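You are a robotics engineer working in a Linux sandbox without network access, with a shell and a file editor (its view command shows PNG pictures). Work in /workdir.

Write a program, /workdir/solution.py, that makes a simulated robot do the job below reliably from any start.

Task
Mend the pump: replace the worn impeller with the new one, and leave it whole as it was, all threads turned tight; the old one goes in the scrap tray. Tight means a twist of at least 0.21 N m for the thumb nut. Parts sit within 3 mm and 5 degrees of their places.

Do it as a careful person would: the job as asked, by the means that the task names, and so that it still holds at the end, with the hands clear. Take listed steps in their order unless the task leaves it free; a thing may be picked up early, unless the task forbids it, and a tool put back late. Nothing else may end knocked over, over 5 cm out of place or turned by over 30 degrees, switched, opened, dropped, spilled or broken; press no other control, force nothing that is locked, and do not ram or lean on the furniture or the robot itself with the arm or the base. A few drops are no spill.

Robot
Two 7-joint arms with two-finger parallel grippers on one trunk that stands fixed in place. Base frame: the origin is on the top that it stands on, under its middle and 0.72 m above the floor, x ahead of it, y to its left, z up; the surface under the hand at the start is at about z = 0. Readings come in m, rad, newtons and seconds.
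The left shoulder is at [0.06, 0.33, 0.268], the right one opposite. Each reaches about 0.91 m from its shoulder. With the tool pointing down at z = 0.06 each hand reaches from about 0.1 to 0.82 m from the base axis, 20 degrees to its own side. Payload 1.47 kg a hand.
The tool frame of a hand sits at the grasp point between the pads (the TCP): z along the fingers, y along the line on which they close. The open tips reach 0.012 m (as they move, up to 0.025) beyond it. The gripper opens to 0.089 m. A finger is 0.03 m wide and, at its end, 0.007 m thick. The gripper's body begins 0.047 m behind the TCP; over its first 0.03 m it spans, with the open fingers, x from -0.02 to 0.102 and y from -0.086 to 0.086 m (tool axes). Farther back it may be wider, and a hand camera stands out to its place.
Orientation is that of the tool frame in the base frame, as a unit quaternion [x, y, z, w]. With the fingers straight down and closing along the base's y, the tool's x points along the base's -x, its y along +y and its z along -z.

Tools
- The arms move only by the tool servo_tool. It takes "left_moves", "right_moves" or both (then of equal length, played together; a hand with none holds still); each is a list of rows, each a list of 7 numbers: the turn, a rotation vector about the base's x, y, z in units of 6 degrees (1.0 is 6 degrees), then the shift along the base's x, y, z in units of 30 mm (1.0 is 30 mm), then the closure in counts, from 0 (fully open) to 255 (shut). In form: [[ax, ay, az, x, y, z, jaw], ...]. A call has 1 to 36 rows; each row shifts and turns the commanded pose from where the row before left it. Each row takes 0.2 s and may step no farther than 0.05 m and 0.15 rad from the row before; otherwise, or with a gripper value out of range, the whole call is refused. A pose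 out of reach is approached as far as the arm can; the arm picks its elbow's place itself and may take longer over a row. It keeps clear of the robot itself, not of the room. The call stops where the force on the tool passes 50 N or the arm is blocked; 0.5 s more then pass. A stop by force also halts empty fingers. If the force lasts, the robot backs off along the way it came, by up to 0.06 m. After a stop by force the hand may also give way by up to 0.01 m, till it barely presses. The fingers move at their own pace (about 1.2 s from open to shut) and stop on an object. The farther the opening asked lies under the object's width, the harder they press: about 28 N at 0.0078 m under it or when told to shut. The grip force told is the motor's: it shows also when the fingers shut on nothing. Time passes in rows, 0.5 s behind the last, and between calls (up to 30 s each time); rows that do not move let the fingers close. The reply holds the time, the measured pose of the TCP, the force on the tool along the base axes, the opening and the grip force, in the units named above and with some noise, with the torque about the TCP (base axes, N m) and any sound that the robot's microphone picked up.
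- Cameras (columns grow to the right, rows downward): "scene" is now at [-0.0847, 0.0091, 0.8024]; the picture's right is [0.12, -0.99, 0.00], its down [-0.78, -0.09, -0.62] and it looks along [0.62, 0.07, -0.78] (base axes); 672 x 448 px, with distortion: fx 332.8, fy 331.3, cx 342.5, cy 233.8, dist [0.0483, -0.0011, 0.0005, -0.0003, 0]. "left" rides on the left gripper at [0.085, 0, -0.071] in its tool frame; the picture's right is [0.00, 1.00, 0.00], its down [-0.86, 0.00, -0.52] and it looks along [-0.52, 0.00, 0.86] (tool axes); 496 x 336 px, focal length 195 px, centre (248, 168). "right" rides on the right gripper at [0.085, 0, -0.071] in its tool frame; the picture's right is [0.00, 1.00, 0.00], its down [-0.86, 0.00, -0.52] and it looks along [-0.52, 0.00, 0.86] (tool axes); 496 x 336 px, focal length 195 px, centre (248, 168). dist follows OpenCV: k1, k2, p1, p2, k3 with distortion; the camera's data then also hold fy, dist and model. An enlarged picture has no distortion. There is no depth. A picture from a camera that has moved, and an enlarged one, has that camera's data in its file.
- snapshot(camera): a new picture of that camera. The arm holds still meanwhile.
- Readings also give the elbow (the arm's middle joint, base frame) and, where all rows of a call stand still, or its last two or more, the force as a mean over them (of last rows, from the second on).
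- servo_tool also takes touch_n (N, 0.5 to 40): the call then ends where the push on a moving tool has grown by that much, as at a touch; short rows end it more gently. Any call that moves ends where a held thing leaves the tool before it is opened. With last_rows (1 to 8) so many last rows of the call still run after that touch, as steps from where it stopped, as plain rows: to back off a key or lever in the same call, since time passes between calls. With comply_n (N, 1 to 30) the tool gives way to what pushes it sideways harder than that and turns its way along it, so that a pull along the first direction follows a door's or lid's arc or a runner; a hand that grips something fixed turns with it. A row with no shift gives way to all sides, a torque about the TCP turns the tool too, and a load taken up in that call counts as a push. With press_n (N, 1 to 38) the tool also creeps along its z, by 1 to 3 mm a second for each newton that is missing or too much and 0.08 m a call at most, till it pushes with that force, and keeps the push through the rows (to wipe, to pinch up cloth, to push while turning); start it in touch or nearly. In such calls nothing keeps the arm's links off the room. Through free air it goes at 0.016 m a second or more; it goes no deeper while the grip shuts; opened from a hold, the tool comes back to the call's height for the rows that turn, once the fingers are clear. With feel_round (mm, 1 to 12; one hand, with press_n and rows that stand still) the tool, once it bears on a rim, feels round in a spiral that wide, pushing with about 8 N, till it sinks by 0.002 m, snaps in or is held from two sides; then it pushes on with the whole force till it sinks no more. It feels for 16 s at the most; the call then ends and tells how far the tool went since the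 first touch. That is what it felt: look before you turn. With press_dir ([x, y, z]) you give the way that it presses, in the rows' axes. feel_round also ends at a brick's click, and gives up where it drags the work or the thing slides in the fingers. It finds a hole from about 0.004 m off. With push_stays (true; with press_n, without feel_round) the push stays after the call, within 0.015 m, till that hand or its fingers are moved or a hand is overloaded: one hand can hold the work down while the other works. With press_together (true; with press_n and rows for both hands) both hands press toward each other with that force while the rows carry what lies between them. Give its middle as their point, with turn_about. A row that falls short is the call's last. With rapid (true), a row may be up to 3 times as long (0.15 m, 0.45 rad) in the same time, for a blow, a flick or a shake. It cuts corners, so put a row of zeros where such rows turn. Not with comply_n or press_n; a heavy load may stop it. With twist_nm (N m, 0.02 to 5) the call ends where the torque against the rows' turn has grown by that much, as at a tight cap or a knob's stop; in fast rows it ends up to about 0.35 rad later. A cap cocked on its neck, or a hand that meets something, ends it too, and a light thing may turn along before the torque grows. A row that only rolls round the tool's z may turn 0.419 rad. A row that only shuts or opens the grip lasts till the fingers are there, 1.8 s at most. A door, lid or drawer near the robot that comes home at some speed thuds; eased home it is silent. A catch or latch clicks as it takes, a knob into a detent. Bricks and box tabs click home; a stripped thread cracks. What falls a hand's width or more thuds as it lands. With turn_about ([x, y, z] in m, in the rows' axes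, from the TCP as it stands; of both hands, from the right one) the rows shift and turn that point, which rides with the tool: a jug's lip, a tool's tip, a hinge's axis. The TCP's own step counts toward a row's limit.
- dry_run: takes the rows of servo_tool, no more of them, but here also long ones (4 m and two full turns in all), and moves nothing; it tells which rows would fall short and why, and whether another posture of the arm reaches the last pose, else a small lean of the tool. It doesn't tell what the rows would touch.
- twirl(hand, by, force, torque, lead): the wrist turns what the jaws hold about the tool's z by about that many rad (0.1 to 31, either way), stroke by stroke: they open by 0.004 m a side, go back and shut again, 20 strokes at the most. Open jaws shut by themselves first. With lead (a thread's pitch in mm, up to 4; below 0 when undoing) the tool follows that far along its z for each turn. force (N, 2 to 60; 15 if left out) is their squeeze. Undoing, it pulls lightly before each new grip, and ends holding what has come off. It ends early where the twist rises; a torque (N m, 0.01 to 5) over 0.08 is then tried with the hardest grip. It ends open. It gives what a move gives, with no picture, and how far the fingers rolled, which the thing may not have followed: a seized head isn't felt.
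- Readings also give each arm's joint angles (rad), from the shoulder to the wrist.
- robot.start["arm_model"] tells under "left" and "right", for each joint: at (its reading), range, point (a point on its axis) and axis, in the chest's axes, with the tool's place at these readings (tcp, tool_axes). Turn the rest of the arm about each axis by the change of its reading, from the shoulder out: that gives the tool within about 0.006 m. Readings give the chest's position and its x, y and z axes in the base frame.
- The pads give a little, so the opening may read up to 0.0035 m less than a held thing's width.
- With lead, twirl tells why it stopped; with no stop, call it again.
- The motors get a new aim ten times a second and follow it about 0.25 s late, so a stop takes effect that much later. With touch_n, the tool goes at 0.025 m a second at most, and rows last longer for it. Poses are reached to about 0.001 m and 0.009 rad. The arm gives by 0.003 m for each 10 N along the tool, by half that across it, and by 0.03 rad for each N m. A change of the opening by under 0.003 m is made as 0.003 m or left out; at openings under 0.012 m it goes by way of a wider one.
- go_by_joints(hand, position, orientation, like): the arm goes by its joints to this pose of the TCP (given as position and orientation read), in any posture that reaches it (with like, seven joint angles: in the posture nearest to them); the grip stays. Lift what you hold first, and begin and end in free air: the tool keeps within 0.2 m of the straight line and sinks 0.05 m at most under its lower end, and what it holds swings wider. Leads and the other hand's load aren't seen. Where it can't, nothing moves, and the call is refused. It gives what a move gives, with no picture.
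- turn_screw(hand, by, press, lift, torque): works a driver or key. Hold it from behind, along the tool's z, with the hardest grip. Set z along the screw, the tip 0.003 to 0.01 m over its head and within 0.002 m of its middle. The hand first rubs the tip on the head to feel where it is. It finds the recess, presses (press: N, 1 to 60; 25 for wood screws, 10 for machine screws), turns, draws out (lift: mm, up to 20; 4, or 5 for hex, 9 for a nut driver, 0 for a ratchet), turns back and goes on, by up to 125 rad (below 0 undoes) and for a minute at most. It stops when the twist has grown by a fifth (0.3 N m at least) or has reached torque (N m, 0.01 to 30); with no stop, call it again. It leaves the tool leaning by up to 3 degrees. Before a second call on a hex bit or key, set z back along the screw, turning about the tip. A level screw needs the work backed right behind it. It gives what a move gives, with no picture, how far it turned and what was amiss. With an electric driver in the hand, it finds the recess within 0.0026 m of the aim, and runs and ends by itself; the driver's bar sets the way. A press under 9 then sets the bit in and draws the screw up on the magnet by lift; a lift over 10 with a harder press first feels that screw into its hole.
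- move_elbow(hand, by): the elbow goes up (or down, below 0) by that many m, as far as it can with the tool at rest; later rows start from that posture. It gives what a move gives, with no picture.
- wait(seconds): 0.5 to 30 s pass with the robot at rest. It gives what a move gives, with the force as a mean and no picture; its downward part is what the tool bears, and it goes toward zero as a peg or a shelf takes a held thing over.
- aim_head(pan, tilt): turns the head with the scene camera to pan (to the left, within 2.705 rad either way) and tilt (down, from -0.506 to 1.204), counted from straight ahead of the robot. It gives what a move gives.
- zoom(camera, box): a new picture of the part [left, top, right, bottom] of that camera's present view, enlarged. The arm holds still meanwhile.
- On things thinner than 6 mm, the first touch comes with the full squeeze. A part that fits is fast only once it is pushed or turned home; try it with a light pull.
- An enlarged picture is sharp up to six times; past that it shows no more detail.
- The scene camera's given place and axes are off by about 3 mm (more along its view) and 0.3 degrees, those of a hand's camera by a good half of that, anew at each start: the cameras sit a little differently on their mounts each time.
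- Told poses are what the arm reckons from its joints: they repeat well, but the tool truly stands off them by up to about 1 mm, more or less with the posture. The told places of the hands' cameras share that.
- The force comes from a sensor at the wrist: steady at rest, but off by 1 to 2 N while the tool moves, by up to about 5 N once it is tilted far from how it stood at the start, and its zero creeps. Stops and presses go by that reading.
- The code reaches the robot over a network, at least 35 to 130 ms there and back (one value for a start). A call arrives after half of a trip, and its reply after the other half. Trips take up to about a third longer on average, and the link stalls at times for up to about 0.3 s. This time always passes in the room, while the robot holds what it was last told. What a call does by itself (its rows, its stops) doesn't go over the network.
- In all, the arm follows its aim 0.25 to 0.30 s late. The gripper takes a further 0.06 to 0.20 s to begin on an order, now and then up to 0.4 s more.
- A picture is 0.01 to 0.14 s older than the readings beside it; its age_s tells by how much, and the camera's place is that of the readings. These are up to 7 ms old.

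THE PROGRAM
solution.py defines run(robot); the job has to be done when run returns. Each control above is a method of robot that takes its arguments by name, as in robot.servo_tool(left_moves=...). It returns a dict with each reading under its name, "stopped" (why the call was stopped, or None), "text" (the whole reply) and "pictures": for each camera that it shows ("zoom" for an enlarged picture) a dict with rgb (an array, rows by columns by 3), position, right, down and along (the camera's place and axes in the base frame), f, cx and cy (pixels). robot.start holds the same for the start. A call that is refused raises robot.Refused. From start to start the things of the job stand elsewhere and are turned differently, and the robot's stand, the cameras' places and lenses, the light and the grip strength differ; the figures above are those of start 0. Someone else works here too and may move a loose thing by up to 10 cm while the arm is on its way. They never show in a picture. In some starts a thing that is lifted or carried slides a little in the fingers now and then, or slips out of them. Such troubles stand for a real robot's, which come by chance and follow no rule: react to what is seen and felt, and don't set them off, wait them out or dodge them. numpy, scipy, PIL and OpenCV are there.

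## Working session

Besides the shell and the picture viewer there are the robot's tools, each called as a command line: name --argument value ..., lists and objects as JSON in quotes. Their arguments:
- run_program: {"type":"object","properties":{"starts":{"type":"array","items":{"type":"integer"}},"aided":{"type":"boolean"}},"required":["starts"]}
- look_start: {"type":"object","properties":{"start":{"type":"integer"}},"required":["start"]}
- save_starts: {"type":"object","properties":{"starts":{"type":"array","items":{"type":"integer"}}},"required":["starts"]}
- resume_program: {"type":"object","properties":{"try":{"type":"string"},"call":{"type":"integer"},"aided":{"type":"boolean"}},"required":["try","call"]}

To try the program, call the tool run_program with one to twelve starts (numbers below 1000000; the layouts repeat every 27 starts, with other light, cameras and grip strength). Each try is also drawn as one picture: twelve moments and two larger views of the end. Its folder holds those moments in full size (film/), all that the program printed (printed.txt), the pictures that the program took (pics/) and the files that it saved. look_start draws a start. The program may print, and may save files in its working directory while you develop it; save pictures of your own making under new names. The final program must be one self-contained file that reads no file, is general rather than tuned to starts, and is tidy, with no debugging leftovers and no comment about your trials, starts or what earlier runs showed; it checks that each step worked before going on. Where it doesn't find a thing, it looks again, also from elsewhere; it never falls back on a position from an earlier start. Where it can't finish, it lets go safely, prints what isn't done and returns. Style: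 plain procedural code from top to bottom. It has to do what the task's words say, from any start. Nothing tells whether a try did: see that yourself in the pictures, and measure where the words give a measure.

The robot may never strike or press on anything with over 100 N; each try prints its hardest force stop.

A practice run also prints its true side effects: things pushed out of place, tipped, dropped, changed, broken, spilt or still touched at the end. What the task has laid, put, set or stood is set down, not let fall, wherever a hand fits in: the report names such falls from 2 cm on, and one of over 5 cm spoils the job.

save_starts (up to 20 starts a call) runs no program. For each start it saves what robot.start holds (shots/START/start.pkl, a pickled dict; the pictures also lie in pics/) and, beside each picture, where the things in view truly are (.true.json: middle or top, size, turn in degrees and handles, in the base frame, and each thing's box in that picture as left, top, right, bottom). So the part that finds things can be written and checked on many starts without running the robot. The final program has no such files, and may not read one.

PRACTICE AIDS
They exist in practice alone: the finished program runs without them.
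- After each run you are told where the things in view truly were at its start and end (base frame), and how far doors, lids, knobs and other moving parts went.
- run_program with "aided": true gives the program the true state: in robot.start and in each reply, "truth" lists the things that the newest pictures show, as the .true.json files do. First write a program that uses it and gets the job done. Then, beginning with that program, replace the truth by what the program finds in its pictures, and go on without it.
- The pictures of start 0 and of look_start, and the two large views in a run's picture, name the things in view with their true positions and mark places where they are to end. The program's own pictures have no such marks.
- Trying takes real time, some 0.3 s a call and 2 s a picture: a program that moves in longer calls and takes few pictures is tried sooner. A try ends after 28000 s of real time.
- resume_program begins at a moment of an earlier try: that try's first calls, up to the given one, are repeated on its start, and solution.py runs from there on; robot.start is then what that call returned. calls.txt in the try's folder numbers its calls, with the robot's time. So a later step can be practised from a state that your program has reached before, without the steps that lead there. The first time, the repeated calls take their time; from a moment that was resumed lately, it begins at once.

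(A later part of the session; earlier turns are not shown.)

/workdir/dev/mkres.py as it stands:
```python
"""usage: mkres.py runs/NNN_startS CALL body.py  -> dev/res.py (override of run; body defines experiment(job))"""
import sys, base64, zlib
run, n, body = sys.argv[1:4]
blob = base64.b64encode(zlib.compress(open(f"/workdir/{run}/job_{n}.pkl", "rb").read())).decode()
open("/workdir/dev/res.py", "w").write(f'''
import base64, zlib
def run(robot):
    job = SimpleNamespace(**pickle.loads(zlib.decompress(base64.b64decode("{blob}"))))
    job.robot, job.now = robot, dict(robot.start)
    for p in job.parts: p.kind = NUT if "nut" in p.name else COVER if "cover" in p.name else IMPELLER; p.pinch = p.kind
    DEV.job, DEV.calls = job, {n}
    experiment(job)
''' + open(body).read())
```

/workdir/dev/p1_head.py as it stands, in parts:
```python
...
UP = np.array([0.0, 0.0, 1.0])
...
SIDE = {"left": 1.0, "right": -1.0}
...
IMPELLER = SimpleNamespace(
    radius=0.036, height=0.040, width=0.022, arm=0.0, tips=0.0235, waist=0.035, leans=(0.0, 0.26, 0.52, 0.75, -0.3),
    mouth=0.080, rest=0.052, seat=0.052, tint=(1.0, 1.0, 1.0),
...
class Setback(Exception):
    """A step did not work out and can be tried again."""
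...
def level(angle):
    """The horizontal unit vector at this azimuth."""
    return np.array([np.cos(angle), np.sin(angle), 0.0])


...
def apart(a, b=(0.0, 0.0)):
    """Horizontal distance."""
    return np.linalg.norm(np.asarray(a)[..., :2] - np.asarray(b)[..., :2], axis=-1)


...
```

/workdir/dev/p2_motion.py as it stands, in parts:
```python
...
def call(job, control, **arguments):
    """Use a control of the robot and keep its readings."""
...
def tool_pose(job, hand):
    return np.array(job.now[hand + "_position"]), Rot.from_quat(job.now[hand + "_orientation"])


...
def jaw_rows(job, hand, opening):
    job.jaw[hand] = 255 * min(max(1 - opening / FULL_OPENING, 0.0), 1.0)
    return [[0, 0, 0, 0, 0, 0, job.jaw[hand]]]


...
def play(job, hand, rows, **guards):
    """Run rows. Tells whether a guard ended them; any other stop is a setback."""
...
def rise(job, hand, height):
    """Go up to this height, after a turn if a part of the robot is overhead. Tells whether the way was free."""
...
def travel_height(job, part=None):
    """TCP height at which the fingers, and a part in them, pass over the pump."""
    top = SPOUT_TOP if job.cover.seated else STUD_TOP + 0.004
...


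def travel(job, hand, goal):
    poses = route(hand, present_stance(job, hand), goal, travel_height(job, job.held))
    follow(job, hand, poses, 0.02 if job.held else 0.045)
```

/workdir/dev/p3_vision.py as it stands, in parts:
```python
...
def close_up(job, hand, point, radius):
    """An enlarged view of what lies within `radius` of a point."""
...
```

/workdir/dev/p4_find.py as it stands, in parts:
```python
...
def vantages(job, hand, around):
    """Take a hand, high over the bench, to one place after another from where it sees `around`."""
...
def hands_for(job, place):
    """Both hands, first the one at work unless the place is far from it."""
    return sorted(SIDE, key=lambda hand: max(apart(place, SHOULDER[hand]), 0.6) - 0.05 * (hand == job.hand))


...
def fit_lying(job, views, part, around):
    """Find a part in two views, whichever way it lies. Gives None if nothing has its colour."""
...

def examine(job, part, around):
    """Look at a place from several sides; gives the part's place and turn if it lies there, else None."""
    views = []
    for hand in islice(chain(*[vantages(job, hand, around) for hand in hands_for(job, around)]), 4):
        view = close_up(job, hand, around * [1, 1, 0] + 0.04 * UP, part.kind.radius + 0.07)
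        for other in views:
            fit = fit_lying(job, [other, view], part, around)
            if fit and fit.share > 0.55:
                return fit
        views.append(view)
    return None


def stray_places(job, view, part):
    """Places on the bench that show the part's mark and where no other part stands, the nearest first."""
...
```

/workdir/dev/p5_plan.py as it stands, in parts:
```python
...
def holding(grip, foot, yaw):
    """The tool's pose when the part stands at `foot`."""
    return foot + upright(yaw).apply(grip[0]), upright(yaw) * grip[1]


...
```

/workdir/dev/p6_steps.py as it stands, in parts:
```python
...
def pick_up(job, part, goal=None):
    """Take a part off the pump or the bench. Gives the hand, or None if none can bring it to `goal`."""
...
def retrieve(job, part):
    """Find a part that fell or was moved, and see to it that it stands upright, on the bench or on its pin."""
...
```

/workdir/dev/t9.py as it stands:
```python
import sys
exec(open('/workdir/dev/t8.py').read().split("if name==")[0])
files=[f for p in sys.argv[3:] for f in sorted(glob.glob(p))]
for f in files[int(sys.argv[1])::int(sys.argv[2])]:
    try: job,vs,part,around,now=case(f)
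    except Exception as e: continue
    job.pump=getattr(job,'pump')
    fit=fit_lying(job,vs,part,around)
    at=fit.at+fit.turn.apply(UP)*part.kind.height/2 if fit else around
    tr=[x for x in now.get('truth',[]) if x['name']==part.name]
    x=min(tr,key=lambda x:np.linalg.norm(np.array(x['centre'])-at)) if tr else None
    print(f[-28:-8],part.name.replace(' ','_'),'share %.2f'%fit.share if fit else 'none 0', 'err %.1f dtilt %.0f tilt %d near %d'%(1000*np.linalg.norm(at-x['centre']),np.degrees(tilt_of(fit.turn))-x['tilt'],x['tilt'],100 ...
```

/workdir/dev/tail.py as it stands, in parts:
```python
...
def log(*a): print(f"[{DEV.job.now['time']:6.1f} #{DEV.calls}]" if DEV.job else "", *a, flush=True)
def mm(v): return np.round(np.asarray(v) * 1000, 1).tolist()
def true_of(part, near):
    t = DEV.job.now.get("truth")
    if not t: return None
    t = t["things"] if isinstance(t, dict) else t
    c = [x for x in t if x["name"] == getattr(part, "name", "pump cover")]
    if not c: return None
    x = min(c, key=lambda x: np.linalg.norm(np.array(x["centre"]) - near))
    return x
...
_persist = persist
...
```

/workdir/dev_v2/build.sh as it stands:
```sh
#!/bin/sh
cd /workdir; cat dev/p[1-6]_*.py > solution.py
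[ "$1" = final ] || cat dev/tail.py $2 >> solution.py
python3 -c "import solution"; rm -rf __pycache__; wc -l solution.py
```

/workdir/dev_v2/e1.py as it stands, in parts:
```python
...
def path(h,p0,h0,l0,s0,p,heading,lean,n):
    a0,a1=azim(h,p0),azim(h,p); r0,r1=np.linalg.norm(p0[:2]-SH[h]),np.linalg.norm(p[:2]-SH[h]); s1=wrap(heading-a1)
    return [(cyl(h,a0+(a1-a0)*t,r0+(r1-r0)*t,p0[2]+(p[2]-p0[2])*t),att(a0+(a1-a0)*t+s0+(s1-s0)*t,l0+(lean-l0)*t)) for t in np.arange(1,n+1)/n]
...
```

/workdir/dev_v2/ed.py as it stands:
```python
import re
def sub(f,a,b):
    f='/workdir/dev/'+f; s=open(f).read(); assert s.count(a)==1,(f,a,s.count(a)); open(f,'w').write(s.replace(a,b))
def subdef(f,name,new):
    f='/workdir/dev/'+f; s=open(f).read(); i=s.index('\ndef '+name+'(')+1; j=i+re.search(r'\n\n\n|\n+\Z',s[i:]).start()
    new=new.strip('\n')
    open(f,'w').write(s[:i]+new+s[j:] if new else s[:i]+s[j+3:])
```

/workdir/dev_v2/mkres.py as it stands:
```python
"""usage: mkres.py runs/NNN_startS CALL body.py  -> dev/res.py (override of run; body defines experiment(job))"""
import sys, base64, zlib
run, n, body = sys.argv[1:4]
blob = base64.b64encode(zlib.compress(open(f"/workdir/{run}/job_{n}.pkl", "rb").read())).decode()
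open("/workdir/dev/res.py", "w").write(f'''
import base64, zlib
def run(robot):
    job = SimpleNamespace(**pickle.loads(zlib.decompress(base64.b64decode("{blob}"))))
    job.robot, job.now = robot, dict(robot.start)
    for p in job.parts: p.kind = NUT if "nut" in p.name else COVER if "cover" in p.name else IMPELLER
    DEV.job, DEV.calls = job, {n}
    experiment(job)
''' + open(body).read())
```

```bash
cd /workdir; cat > dev/e7.py <<'E'
def sees(job, part):
    call(job, "wait", seconds=1.5); call(job, "snapshot", camera=job.hand)
    return true_of(part, job.pump.at)
def drop(job, part, r, th):
    hand = pick_up(job, part)
    if hand is None: raise Setback("no grasp")
    where = job.pump.at * [1, 1, 0] + r * level(th) + 0.118 * UP
    travel(job, hand, holding(part.grip, where, part.yaw))
    job.held = None; part.at, part.lost, part.seated = where * [1, 1, 0], True, False
    play(job, hand, jaw_rows(job, hand, part.kind.width + 0.012))
    x = sees(job, part)
    log("DROPPED", part.name, round(r * 1000), round(np.degrees(th)), "->", x and (x["centre"], "tilt", x["tilt"], "from pump", round(apart(x["centre"], job.pump.at) * 1000)))
    rise(job, hand, travel_height(job))
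    if x and x["tilt"] < 2 and x["foot_top_z"][0] < 0.001 and part.kind is IMPELLER:
        part.at, part.lost = np.array(x["centre"]) * [1, 1, 0], False
def fetch(job, part):
    if part.lost: retrieve(job, part)
_swing = swing_down
def swing_down(job, hand, part, foot):
    call(job, "snapshot", camera=hand); x = true_of(part, foot); log("  before swing", mm(tool_pose(job, hand)[0]), x and (x["centre"], x["tilt"]), job.now[hand + "_gripper_width"])
    _swing(job, hand, part, foot)
    f = job.now[hand + "_contact_force"]; call(job, "snapshot", camera=hand); x = true_of(part, foot); log("  after swing", mm(tool_pose(job, hand)[0]), x and (x["centre"], x["tilt"]), f, job.now[hand + "_gripper_width"])
_lift = lift_off
def lift_off(job, hand, part):
    _lift(job, hand, part)
    if part.pinch.arm:
        call(job, "snapshot", camera=hand); x = true_of(part, part.at); log("  lifted", x and (x["centre"], x["tilt"]), job.now[hand + "_gripper_width"])
def experiment(job):
    job.jaw = {h: 0.0 for h in SIDE}; rng = np.random.default_rng(SEED)
    for name, lo, hi in PLAN:
        part = getattr(job, name)
        if not _persist(job, drop, part, rng.uniform(lo, hi), rng.uniform(0, 6.28)): return
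        ok = _persist(job, fetch, part); log("FETCHED" if ok else "FAILED", mm(part.at))
        if not ok: return
E
ls runs/022_start109/job_*; grep "==" runs/022_start109/log.txt; sleep 500; cat /tmp/reg0.txt /tmp/reg1.txt | wc -l
```

```text
runs/022_start109/job_0.pkl
runs/022_start109/job_102.pkl
runs/022_start109/job_162.pkl
runs/022_start109/job_179.pkl
runs/022_start109/job_203.pkl
runs/022_start109/job_230.pkl
runs/022_start109/job_255.pkl
runs/022_start109/job_322.pkl
runs/022_start109/job_389.pkl
runs/022_start109/job_39.pkl
runs/022_start109/job_7.pkl
[   0.0 #0] == survey dry runs 0
[  20.9 #7] == measure_pump dry runs 2
[  71.0 #39] == set_aside thumb nut dry runs 9
[ 189.1 #102] == set_aside thumb nut dry runs 13
[ 297.4 #162] == set_aside pump cover dry runs 17
[ 327.4 #179] == scrap worn impeller dry runs 19
[ 362.1 #203] == refit new impeller dry runs 22
[ 399.0 #230] == refit pump cover dry runs 25
[ 434.5 #255] == refit thumb nut dry runs 28
[ 560.4 #322] == refit thumb nut dry runs 33
[ 705.1 #389] == withdraw dry runs 38
151
```

```bash
cd /workdir; pgrep -fa t9.py | head -3; cat /tmp/reg0.txt /tmp/reg1.txt | wc -l; cat /tmp/reg0.txt /tmp/reg1.txt | awk '$3=="share" && $5=="err"{k=($6<4.5 && $8<12 && $8>-12)?"ok":"BAD"; print $2, k, $4}' | sort | awk '{k=$1" "$2; s[k]=s[k]" "$3} END{for(k in s) print k, s[k]}' | cut -c1-500; cat /tmp/reg0.txt /tmp/reg1.txt | awk '$3=="share" && $5=="err" && ($6>=4.5 || $8>=12 || $8<=-12) && $4>0.35'
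```

```text
202
worn_impeller BAD  0.17 0.18 0.20 0.21 0.21 0.24 0.27 0.33 0.35 0.36 0.37 0.37 0.38 0.43 0.45
thumb_nut ok  0.68 0.68 0.69 0.70 0.71 0.76 0.77 0.92 0.92 0.97 0.97 0.97 0.97 0.97 0.98 0.98 0.99 0.99 0.99 0.99 0.99 0.99 0.99 0.99 0.99 0.99 1.00 1.00 1.00 1.00 1.00 1.00 1.00 1.00 1.00 1.00 1.00 1.00 1.00 1.00 1.00 1.00 1.00 1.00 1.00 1.00 1.00 1.00 1.00 1.00 1.00 1.00 1.00 1.00 1.00 1.00 1.00 1.00 1.00 1.00
worn_impeller ok  0.39 0.44 0.48 0.59 0.59 0.60 0.61 0.61 0.81
new_impeller ok  0.46 0.46 0.53 0.58 0.58 0.58 0.63 0.64 0.64 0.64 0.64 0.64 0.66 0.66 0.68 0.78
new_impeller BAD  0.45 0.51 0.55 0.55 0.78
pump_cover BAD  0.04
thumb_nut BAD  0.33
pump_cover ok  0.80 0.81 0.82 0.84 0.84 0.86 0.86 0.86 0.86 0.87 0.87 0.87 0.87 0.87 0.89 0.94 0.97 0.99 0.99 0.99 0.99 0.99 0.99 0.99 0.99 0.99 0.99 0.99 0.99 0.99 0.99 0.99 0.99 0.99 0.99 0.99 0.99 0.99
uns/021_start11/v035 new_impeller share 0.55 err 6.1 dtilt -4 tilt 98 near 31
uns/021_start20/v052 worn_impeller share 0.36 err 9.6 dtilt -35 tilt 137 near 49
uns/021_start20/v078 worn_impeller share 0.38 err 19.5 dtilt -74 tilt 137 near 49
uns/021_start20/v097 worn_impeller share 0.37 err 21.7 dtilt -27 tilt 137 near 23
runs/021_start1/v030 new_impeller share 0.78 err 4.6 dtilt -0 tilt 12 near 3
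uns/021_start11/v031 new_impeller share 0.55 err 4.5 dtilt -3 tilt 98 near 31
uns/021_start11/v041 new_impeller share 0.45 err 12.0 dtilt -23 tilt 96 near 35
uns/021_start11/v049 new_impeller share 0.51 err 6.1 dtilt -16 tilt 96 near 35
uns/021_start20/v029 worn_impeller share 0.45 err 23.1 dtilt -73 tilt 137 near 29
uns/021_start20/v074 worn_impeller share 0.43 err 9.1 dtilt -30 tilt 137 near 49
uns/021_start20/v083 worn_impeller share 0.37 err 23.7 dtilt -27 tilt 137 near 22
```

```bash
cd /workdir; cat > /tmp/ed3.py <<'E'
import sys; sys.path.insert(0,'/workdir/dev')
from ed import *
subdef('p4_find.py','examine','''
def examine(job, part, around):
    """Look at a place from several sides; gives the part's place and turn if it lies there, else None."""
    views, fits = [], []
    for hand in islice(chain(*[vantages(job, hand, around) for hand in hands_for(job, around)]), 4):
        view = close_up(job, hand, around * [1, 1, 0] + 0.04 * UP, part.kind.radius + 0.07)
        for other in views:
            fit = fit_lying(job, [other, view], part, around)
            if fit and fit.share > 0.6:
                return fit
            fits += [fit] if fit and fit.share > 0.47 else []
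        views.append(view)
    return max(fits, key=lambda fit: fit.share, default=None)
''')
E
python3 /tmp/ed3.py; (cat dev/e7.py; echo 'SEED = 1; PLAN = [("worn", 0.035, 0.055)] * 4 + [("cover", 0.025, 0.04)] * 3') > /tmp/b.py; python3 dev/mkres.py runs/022_start109 179 /tmp/b.py; dev/build.sh x dev/res.py
```

```text
1702 solution.py
```

resume_program --try "022_start109" --call 179 --aided true

```text
start 109: the program ran to its end; ended at 724 s after 238 calls; force stops 0; side effects: tp worn was dropped, not set down; picture: runs/026_start109/film.png
truly, at the start (base frame, m): new impeller middle [0.393, -0.076, 0.02], turned 152.0 degrees; pump cover middle [0.45, 0.06, 0.09], turned 180.0 degrees; thumb nut middle [0.518, 0.06, 0.089], turned 180.0 degrees; thumb nut middle [0.382, 0.06, 0.089], turned 180.0 degrees; worn impeller middle [0.45, 0.06, 0.072], turned 180.0 degrees; scrap top [0.67, -0.06, 0.004], turned 180.0 degrees; leaflet middle [0.603, -0.284, 0.133], turned -176.0 degrees
truly, at the end (base frame, m): new impeller middle [0.393, -0.076, 0.02], turned 152.0 degrees; pump cover middle [0.473, 0.07, 0.104], turned -178.0 degrees; thumb nut middle [0.596, 0.111, 0.009], turned -123.0 degrees; thumb nut middle [0.295, 0.065, 0.009], turned 4.0 degrees; worn impeller middle [0.263, 0.209, 0.02], turned -72.0 degrees; scrap top [0.67, -0.06, 0.004], turned 180.0 degrees; leaflet middle [0.603, -0.284, 0.133], turned -176.0 degrees; scrap tray middle [0.67, -0.06, 0.018], turned 180.0 degrees
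707.9 Setback: no grasp
711.5 Setback: no grasp
713.5 Setback: no grasp
715.7 Setback: no grasp
717.7 Setback: no grasp
719.7 Setback: no grasp
721.8 Setback: no grasp
723.8 Setback: no grasp
```

```bash
cd /workdir; d=$(ls -d runs/*_start109 | tail -1); echo $d; grep -v "dry:\|elbow\|snapshot\|   true\|choose_grasp" $d/log.txt | cut -c1-190 | head -90
```

```text
runs/026_start109
[ 330.9 #183]   look worn impeller v001 at [449.1, 58.5, 52.0] moved [-0.1, 0.1] share 0.86 err [-0.9, -1.5, 0.0] true tilt 0 yaw 180.0
[ 350.8 #196] DROPPED worn impeller 45 342 -> ([0.467, 0.057, 0.092], 'tilt', 45, 'from pump', 18)
[ 357.4 #202]   spot_part ('worn impeller', 0.58, [516.2, 98.3, 0.0])
[ 368.5 #210]   lying worn impeller ['v003', 'v004'] cpu 11 ([480.2, 53.9, 78.7], 'tilt 45 share 0.68', 'err [-0.9, -1.5, 0.8] true tilt 45 yaw -123.0')
[ 380.5 #212]   choose_righting ('left', 'heading 6.17 leans 0.79 0.00 end 0.00')
[ 384.0 #214]   look worn impeller v005 at [479.9, 53.6, 78.7] moved [-0.3, -0.3] share 0.84 err [-1.2, -1.8, 0.8] true tilt 45 yaw -123.0
[ 411.6 #230]    stop {'touch_n': 4}  [376.1, 213.6, 48.8] [0.0, 0.9, -0.3] 0.0 0.022 
[ 415.1 #232]   let_go ('worn impeller', [370.3, 215.2, 0.3])
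[ 421.4 #236]   spot_part ('worn impeller', 1.18, [370.3, 212.2, 0.0])
[ 421.4 #236] FETCHED [370.3, 212.2, 0.0]
[ 426.5 #240]   look worn impeller v007 at [369.5, 213.6, 0.0] moved [-0.8, 1.4] share 0.89 err [-0.5, -1.4, 0.0] true tilt 0 yaw -141.0
[ 446.9 #253] DROPPED worn impeller 38 341 -> ([0.438, 0.095, 0.085], 'tilt', 97, 'from pump', 38)
[ 453.5 #259]   spot_part ('worn impeller', 0.58, [443.0, 130.2, 0.0])
[ 464.4 #267]   lying worn impeller ['v009', 'v010'] cpu 8 ([445.0, 74.6, 87.3], 'tilt 98 share 0.76', 'err [-0.4, -2.0, -0.5] true tilt 97 yaw -159.0')
[ 473.4 #269]   choose_righting ('left', 'heading 5.09 leans 0.00 -0.49 end 0.00')
[ 478.5 #271]   look worn impeller v011 at [444.6, 74.4, 87.3] moved [-0.4, -0.2] share 0.81 err [-1.3, -2.4, -0.5] true tilt 97 yaw -159.0
[ 491.1 #281]   lifted ([0.437, 0.094, 0.094], 97) 0.0699
[ 506.2 #287]    stop {'touch_n': 4}  [351.8, 220.3, 41.6] [-0.1, 1.0, 0.9] 0.07 0.0699 
[ 506.2 #288]   before swing [351.8, 220.3, 41.6] ([0.329, 0.227, 0.04], 69) 0.0699
[ 510.2 #289]    note {'touch_n': 25} None [368.8, 214.4, 27.0] [2.8, 0.5, 9.9] 0.0 0.0695 
[ 510.2 #290]   after swing [368.8, 214.4, 27.0] ([0.362, 0.217, 0.032], 22) [2.8, 0.5, 9.9] 0.0695
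[ 514.4 #292]   let_go ('worn impeller', [404.3, 205.0, -2.2])
[ 520.9 #296]   spot_part ('worn impeller', 1.15, [358.0, 215.0, 0.0])
[ 520.9 #296] FETCHED [358.0, 215.0, 0.0]
[ 525.6 #300]   look worn impeller v013 at [359.6, 214.7, 0.0] moved [1.6, -0.3] share 0.88 err [-0.4, -1.3, 0.0] true tilt 0 yaw -105.0
[ 544.5 #312] DROPPED worn impeller 41 152 -> ([0.433, 0.063, 0.092], 'tilt', 45, 'from pump', 17)
[ 551.2 #318]   spot_part ('worn impeller', 0.32, [565.6, -60.5, 0.0])
[ 562.3 #326]   lying worn impeller ['v015', 'v016'] cpu 12 ([419.5, 62.1, 78.1], 'tilt 40 share 0.59', 'err [-0.9, -2.2, 1.6] true tilt 45 yaw -69.0')
[ 579.9 #330]   lying worn impeller ['v017', 'v018'] cpu 13 ([418.0, 62.7, 77.6], 'tilt 44 share 0.53', 'err [-1.4, -2.8, 0.1] true tilt 45 yaw -69.0')
[ 579.9 #330]   lying worn impeller ['v019', 'v020'] cpu 21 ([418.6, 62.5, 79.5], 'tilt 45 share 0.73', 'err [-0.4, -2.0, 1.6] true tilt 45 yaw -69.0')
[ 610.9 #332]   choose_righting ('left', 'heading 3.03 leans 0.78 0.00 end 0.00')
[ 616.0 #334]   look worn impeller v021 at [418.4, 62.6, 79.5] moved [-0.3, 0.0] share 0.86 err [-0.6, -2.2, 1.6] true tilt 45 yaw -69.0
[ 642.2 #348]    stop {'touch_n': 4}  [364.7, 212.1, 49.1] [-0.1, 0.5, -0.4] 0.01 0.0217 
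[ 645.7 #350]   let_go ('worn impeller', [369.6, 215.0, 0.6])
[ 649.7 #354]   spot_part ('worn impeller', 1.15, [372.6, 215.0, 0.0])
[ 649.7 #354] FETCHED [372.6, 215.0, 0.0]
[ 654.7 #358]   look worn impeller v023 at [371.3, 214.6, 0.0] moved [-1.3, -0.4] share 0.95 err [-0.7, -1.4, 0.0] true tilt 0 yaw -22.0
[ 674.7 #371] DROPPED worn impeller 52 147 -> ([0.263, 0.209, 0.02], 'tilt', 0, 'from pump', 239)
[ 676.0 #373] FETCHED [263.0, 209.0, 0.0]
[ 679.4 #377]   look pump cover v024 at [535.3, 258.7, 0.0] moved [-0.7, -1.4] share 0.99 err [-0.7, -2.3, 0.0] true tilt 0 yaw 180.0
[ 700.2 #390] DROPPED pump cover 33 10 -> ([0.473, 0.07, 0.104], 'tilt', 16, 'from pump', 27)
[ 707.9 #396]   spot_part ('pump cover', 0.88, [501.9, 112.1, 0.0])
[ 707.9 #396] FETCHED [501.9, 112.1, 0.0]
Setback: no grasp
Setback: no grasp
Setback: no grasp
Setback: no grasp
Setback: no grasp
Setback: no grasp
Setback: no grasp
Setback: no grasp
```

```bash
cd /workdir; wc -l dev/p*.py; cat dev/build.sh; cat dev/p1_head.py dev/p2_motion.py
```

```text
  126 dev/p1_head.py
  210 dev/p2_motion.py
  251 dev/p3_vision.py
  307 dev/p4_find.py
  216 dev/p5_plan.py
  445 dev/p6_steps.py
 1555 total
#!/bin/sh
cd /workdir; cat dev/p[1-6]_*.py > solution.py
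[ "$1" = final ] || cat dev/tail.py $2 >> solution.py
python3 -c "import solution"; rm -rf __pycache__; wc -l solution.py
"""Mend the pump: swap the worn impeller for the new one and close the pump again.

The two thumb nuts and the cover are taken off and stood on the bench, the worn
impeller is laid in the scrap tray, the new one is set on the shaft, and cover
and nuts go back to where they were measured before they came off.

Lengths are in m, angles in rad. A part's place is the middle of its foot.
"""
import re
from itertools import chain, combinations, islice, product
from types import SimpleNamespace

import cv2
import numpy as np
from scipy import ndimage
from scipy.optimize import least_squares
from scipy.spatial.transform import Rotation as Rot

UP = np.array([0.0, 0.0, 1.0])

# The robot.
SHOULDER = {"left": np.array([0.06, 0.33, 0.268]), "right": np.array([0.06, -0.33, 0.268])}
POLE = np.array([-0.01, 0.0, 0.0])      # the foot of the head's mast
SIDE = {"left": 1.0, "right": -1.0}
FULL_OPENING = 0.089
TIP = 0.025                  # fingertips beyond the TCP at a narrow opening
HALF_FINGER = 0.015          # half of a finger's width
SPIN_LIMIT = 2.85            # the last joint is kept within this
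SPIN_MIDDLE = -0.3           # the left camera's turn from outward in the middle of that range
PARK_AZIMUTH = 2.0           # an idle arm points this far to its own side
CRUISE = 0.44                # TCP height for swinging an arm in or out
LOOKOUT = 0.35               # TCP height for searching the bench
HOVER = 0.07                 # how far over its grasp a hand looks at a part
HEADINGS = np.arange(24) * np.pi / 12
HAND_CAMERA = SimpleNamespace(at=np.array([0.085, 0.0, -0.071]), f=194.6, size=(496, 336),
                              axes=np.array([[0, 1, 0], [-0.8545, 0, -0.5195], [-0.5195, 0, 0.8545]]))
# Balls (x, y, z, radius in the tool frame) for fingers, their way in, knuckles, camera, palm and wrist.
HAND_SHAPE = np.array([[0, 0.027, 0.011, 0.014], [0, -0.027, 0.011, 0.014], [0, 0.015, 0.011, 0.008],
                       [0, -0.015, 0.011, 0.008], [0, 0.05, -0.035, 0.025], [0, -0.05, -0.035, 0.025],
                       [0.08, 0.025, -0.075, 0.028], [0.08, -0.025, -0.075, 0.028],
                       [0, 0, -0.09, 0.043], [0, 0, -0.17, 0.05], [0, 0, -0.247, 0.055]])

# The pump.
STUD_OFFSET = 0.068          # from the shaft to each stud
STUD_TOP = 0.095
SPOUT_TOP = 0.108
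COLLAR = 0.005               # the height of the collar under a nut's knurl
PITCH = 0.001
TIGHT_TWISTS = (0.32, 0.32, 0.3, 0.28, 0.26, 0.25)    # N m asked for in turn; 0.21 is the least that will do
PROBES = np.array([(0, 0), (-2, 0), (2, 0), (1, 1.8), (-1, -1.8), (-1, 1.8), (1, -1.8), (-4, 0), (4, 0)]) / 1000
TRAY_WIDTH, TRAY_RIM, TRAY_FLOOR = 0.15, 0.035, 0.004

# The loose parts. width: between the pads; tips, waist: height over the foot of the fingertips
# and of the point that they pinch; leans: tool leans to take the part with;
# mouth, rest, seat: height of the foot as it meets its pin, when pushed on, and when home;
# tint: weights of L, a and b in finding edges;
# rings: its circular edges as (x of the middle, z, radius, what of it shows);
# edge: the pinch for turning it over, with its point and its distance from the far edge (arm).
NUT = SimpleNamespace(
    radius=0.014, height=0.018, width=0.028, arm=0.0, tips=0.002, waist=0.0115, leans=(0.0, 0.26, 0.52),
    mouth=STUD_TOP, rest=0.086, seat=0.080, tint=(0.25, 1.0, 0.3),
    rings=[(0, COLLAR, 0.0137, "near"), (0, 0.018, 0.0137, "far"), (0, 0.018, 0.0036, "all"),
           (0, 0.0, 0.009, "collar"), (0, 0.0, 0.0036, "all")])
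IMPELLER = SimpleNamespace(
    radius=0.036, height=0.040, width=0.022, arm=0.0, tips=0.0235, waist=0.035, leans=(0.0, 0.26, 0.52, 0.75, -0.3),
    mouth=0.080, rest=0.052, seat=0.052, tint=(1.0, 1.0, 1.0),
    rings=[(0, 0.0015, 0.036, "near"), (0, 0.0025, 0.036, "far"), (0, 0.04, 0.0093, "all"), (0, 0, 0.0045, "all")],
    edge=SimpleNamespace(point=np.array([0, 0, 0.002]), width=0.072, arm=0.036, least_lean=-0.6))
# The cover: without its ears, whole, and with the nuts on it.
PLATE = SimpleNamespace(
    tint=(1.0, 0.5, 0.5), rings=[(0, 0.008, 0.053, "flanks"), (0, 0.036, 0.019, "all"), (0, 0.036, 0.0141, "all"),
                                 (0, 0.0, 0.053, "flanks"), (0, 0.0, 0.0141, "all")])
COVER = SimpleNamespace(
    radius=0.081, height=0.036, width=0.038, arm=0.0, tips=0.014, waist=0.028, leans=(0.0, 0.26, 0.52),
    mouth=STUD_TOP, rest=0.072, seat=0.072, tint=PLATE.tint,
    rings=PLATE.rings + [(x, z, radius, shows) for x in (STUD_OFFSET, -STUD_OFFSET) for z in (0.0, 0.008)
                         for radius, shows in ((0.0034, "all"), (0.013, "outer"))],
    edge=SimpleNamespace(point=np.array([0.070, 0, 0.004]), width=0.026, arm=0.151, least_lean=-1.3))
PUMP = SimpleNamespace(
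    tint=PLATE.tint,
    rings=PLATE.rings + [(x, 0.026, radius, shows) for x in (STUD_OFFSET, -STUD_OFFSET)
                         for radius, shows in ((0.0137, "far"), (0.0036, "all"))])
LEANS = (-0.5, -0.26, 0.0, 0.26, 0.52, 0.75, 1.07)    # tool leans for taking a part that has fallen
ON_EDGE = 1.22               # the tilt at which an overturned part is set on its edge
EDGE_DEPTH = 0.008           # how far the fingertips reach past the point of an edge pinch

# The map of the bench.
CELL = 0.005
GRID = np.stack(np.meshgrid(np.arange(-0.2, 1.05, CELL), np.arange(-0.85, 0.85, CELL), [0.0],
                            indexing="ij"), -1)[:, :, 0]


class Setback(Exception):
    """A step did not work out and can be tried again."""


def wrap(angle):
    return (angle + np.pi) % (2 * np.pi) - np.pi


def level(angle):
    """The horizontal unit vector at this azimuth."""
    return np.array([np.cos(angle), np.sin(angle), 0.0])


def bearing(vector):
    return np.arctan2(vector[1], vector[0])


def apart(a, b=(0.0, 0.0)):
    """Horizontal distance."""
    return np.linalg.norm(np.asarray(a)[..., :2] - np.asarray(b)[..., :2], axis=-1)


def upright(yaw):
    return Rot.from_euler("z", yaw)


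def yaw_of(turn):
    return bearing(turn.apply([1, 0, 0]))


def tilt_of(turn):
    return np.arccos(np.clip(turn.apply(UP)[2], -1, 1))


# ---------------------------------------------------------------- moving the arms

def call(job, control, **arguments):
    """Use a control of the robot and keep its readings."""
    try:
        reply = getattr(job.robot, control)(**arguments)
    except job.robot.Refused as refusal:
        raise Setback(f"{control} was refused: {refusal}")
    job.now.update(reply)
    return reply


def tool_pose(job, hand):
    return np.array(job.now[hand + "_position"]), Rot.from_quat(job.now[hand + "_orientation"])


def attitude(heading, lean=0.0):
    """Fingers down, the camera on the side `heading`, the fingers leaning toward that side."""
    return Rot.from_euler("ZYX", [heading, -lean, np.pi])


def heading_and_lean(turn):
    across, along = turn.apply([[0, 1, 0], [0, 0, 1]])
    heading = bearing(across) + np.pi / 2
    return heading, np.arctan2(along @ level(heading), -along[2])


def tip_reach(opening):
    """How far the fingertips reach beyond the TCP."""
    return TIP - 0.013 * max((opening - 0.03) / (FULL_OPENING - 0.03), 0.0) ** 2


def raised(pose, by):
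    return pose[0] + by * UP, pose[1]


def spin_joint(job, hand):
    """The last joint's angle, counted anticlockwise as seen from above."""
    return SIDE[hand] * job.now[hand + "_joint angles"][6]


def stance_of(hand, pose, spin_near=0.0):
    """A pose about the shoulder: azimuth, radius, height, the camera's spin from outward, lean."""
    offset = pose[0] - SHOULDER[hand]
    heading, lean = heading_and_lean(pose[1])
    spin = spin_near + wrap(heading - bearing(offset) - spin_near)
    return np.array([bearing(offset), np.hypot(*offset[:2]), pose[0][2], spin, lean])


def present_stance(job, hand):
    return stance_of(hand, tool_pose(job, hand), spin_joint(job, hand))


def pose_of(hand, stance):
    azimuth, radius, height, spin, lean = stance
    position = SHOULDER[hand] + radius * level(azimuth)
    position[2] = height
    return position, attitude(azimuth + spin, lean)


def sweep(hand, stances):
    """Poses that lead through these stances on arcs about the shoulder."""
    poses = []
    for a, b in zip(stances, stances[1:]):
        change = b - a
        count = int(np.ceil(max(abs(change[0]) / 0.4, abs(change[0] + change[3]) / 0.8, 1e-6)))
        poses += [pose_of(hand, a + change * k / count) for k in range(1, count + 1)]
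    return poses


def route(hand, start, goal, height):
    """Up, across at `height` or more, and down to the pose `goal`."""
    end = stance_of(hand, goal, SIDE[hand] * SPIN_MIDDLE)
    over_start, over_end = start.copy(), end.copy()
    over_start[2], over_end[2] = max(start[2], height), max(end[2], height)
    stances = [start, over_start, over_end, end]
    if start[2] > CRUISE - 0.03:
        stances.insert(2, np.array([end[0], min(max(end[1], 0.3), 0.42), CRUISE - 0.04, end[3], end[4]]))
    return sweep(hand, stances)


def rows_through(job, hand, poses, step=np.inf, turn_step=np.inf):
    rows, (position, turn) = [], tool_pose(job, hand)
    for next_position, next_turn in poses:
        shift, twist = next_position - position, (next_turn * turn.inv()).as_rotvec()
        count = int(np.ceil(max(np.linalg.norm(shift) / step, np.linalg.norm(twist) / turn_step, 1e-6)))
        rows += [[*(twist / count / np.radians(6)), *(shift / count / 0.03), job.jaw[hand]]] * count
        position, turn = next_position, next_turn
    return rows


def roll_rows(job, hand, angle):
    """Rows that turn the upright tool on the spot, anticlockwise as seen from above."""
    count = int(np.ceil(abs(angle) / 0.41 + 1e-6))
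    axis = -tool_pose(job, hand)[1].apply(UP)
    return [[*(axis * angle / count / np.radians(6)), 0, 0, 0, job.jaw[hand]]] * count


def jaw_rows(job, hand, opening):
    job.jaw[hand] = 255 * min(max(1 - opening / FULL_OPENING, 0.0), 1.0)
    return [[0, 0, 0, 0, 0, 0, job.jaw[hand]]]


def first_short_row(job, hand, rows):
    """The index of the first row that the arm could not follow, or None."""
    reply = call(job, "dry_run", **{hand + "_moves": np.array(rows, float).tolist()})
    short = re.search(r"would fall short: rows? (\d+)", reply["text"])
    return int(short.group(1)) - 1 if short else None


def can_follow(job, hand, poses):
    rows = rows_through(job, hand, poses)
    return len(rows) <= 36 and first_short_row(job, hand, rows) is None


def holds(job, hand, part):
    width = job.now[hand + "_gripper_width"]
    return -0.004 < width - part.pinch.width < 0.0015 and job.now[hand + "_grip_force"] > 5


def snagged(job, hand, trouble):
    """The setback for a hand that met trouble; its pose is noted, so that the next try goes another way."""
    position, turn = tool_pose(job, hand)
    job.snags.append((position, heading_and_lean(turn)[0]))
    return Setback(trouble)


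def play(job, hand, rows, **guards):
    """Run rows. Tells whether a guard ended them; any other stop is a setback."""
    for first in range(0, len(rows), 36):
        batch = np.array(rows[first:first + 36], float).tolist()
        reply = call(job, "servo_tool", **{hand + "_moves": batch}, **guards)
        if job.held and not holds(job, hand, job.held):
            part, job.held = job.held, None
            part.at, part.lost, part.seated = tool_pose(job, hand)[0] * [1, 1, 0], True, False
            raise Setback(f"the {part.name} slipped out of the fingers")
        if guards and "asked" in (reply["stopped"] or ""):
            return True
        if reply["stopped"] or "out of reach" in reply["text"]:
            raise snagged(job, hand, reply["stopped"] or f"the {hand} hand fell short")
    return False


def follow(job, hand, poses, step=0.04):
    """Move through free air and make sure that the hand arrives."""
    play(job, hand, rows_through(job, hand, poses, step, 0.14))
    position, turn = tool_pose(job, hand)
    if np.linalg.norm(position - poses[-1][0]) > 0.006 or (turn * poses[-1][1].inv()).magnitude() > 0.06:
        raise snagged(job, hand, f"the {hand} hand fell short")


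def settle(job, hand, pose):
    """Come to a pose nearby as closely as the arm can."""
    for _ in range(3):
        follow(job, hand, [pose], 0.015)
        if apart(tool_pose(job, hand)[0], pose[0]) < 0.0005:
            break


def feel(job, hand, pose, force, step=0.004):
    """Move slowly toward a pose. Tells whether a push of `force` N came first."""
    return play(job, hand, rows_through(job, hand, [pose], step, 0.05), touch_n=force)


def rise(job, hand, height):
    """Go up to this height, after a turn if a part of the robot is overhead. Tells whether the way was free."""
    position, turn = tool_pose(job, hand)
    for angle in (0.0, 0.8, -0.8, 1.6, -1.6):
        turned = position, upright(angle) * turn
        poses = [turned, raised(turned, max(height - position[2], 0.002))]
        if can_follow(job, hand, poses):
            return not play(job, hand, rows_through(job, hand, poses, 0.004, 0.05), touch_n=15)
    return False


def park(job, hand):
    """Raise an arm and swing it out to its own side."""
    start = present_stance(job, hand)
    lifted = np.maximum(start, [-np.inf, 0, travel_height(job), -np.inf, -np.inf])
    home = np.array([SIDE[hand] * PARK_AZIMUTH, 0.35, CRUISE + 0.02, 0.0, 0.0])
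    for swing, radius in ((0.0, 0.5), (0.0, 0.38), (0.3, 0.42), (0.6, 0.42), (0.0, 0.6)):
        high = np.array([start[0] + SIDE[hand] * swing, np.clip(start[1], 0.3, radius), CRUISE, start[3], 0.0])
        poses = sweep(hand, [start, lifted, high, home])
        if can_follow(job, hand, poses):
            break
    follow(job, hand, poses, 0.048)
    job.hand = None


def take_hand(job, hand):
    """One arm works at a time, with its elbow up, and by its own measure of the pump; the other keeps clear."""
    if job.hand not in (None, hand):
        park(job, job.hand)
    job.hand = hand
    call(job, "move_elbow", hand=hand, by=0.2)
    if hand in job.pump_seen:
        place_pump(job, job.pump_seen[hand])


def travel_height(job, part=None):
    """TCP height at which the fingers, and a part in them, pass over the pump."""
    top = SPOUT_TOP if job.cover.seated else STUD_TOP + 0.004
    return top + 0.015 + TIP + (max(part.kind.tips, part.pinch.arm) + 0.004 if part else 0.0)


def travel(job, hand, goal):
    poses = route(hand, present_stance(job, hand), goal, travel_height(job, job.held))
    follow(job, hand, poses, 0.02 if job.held else 0.045)
```

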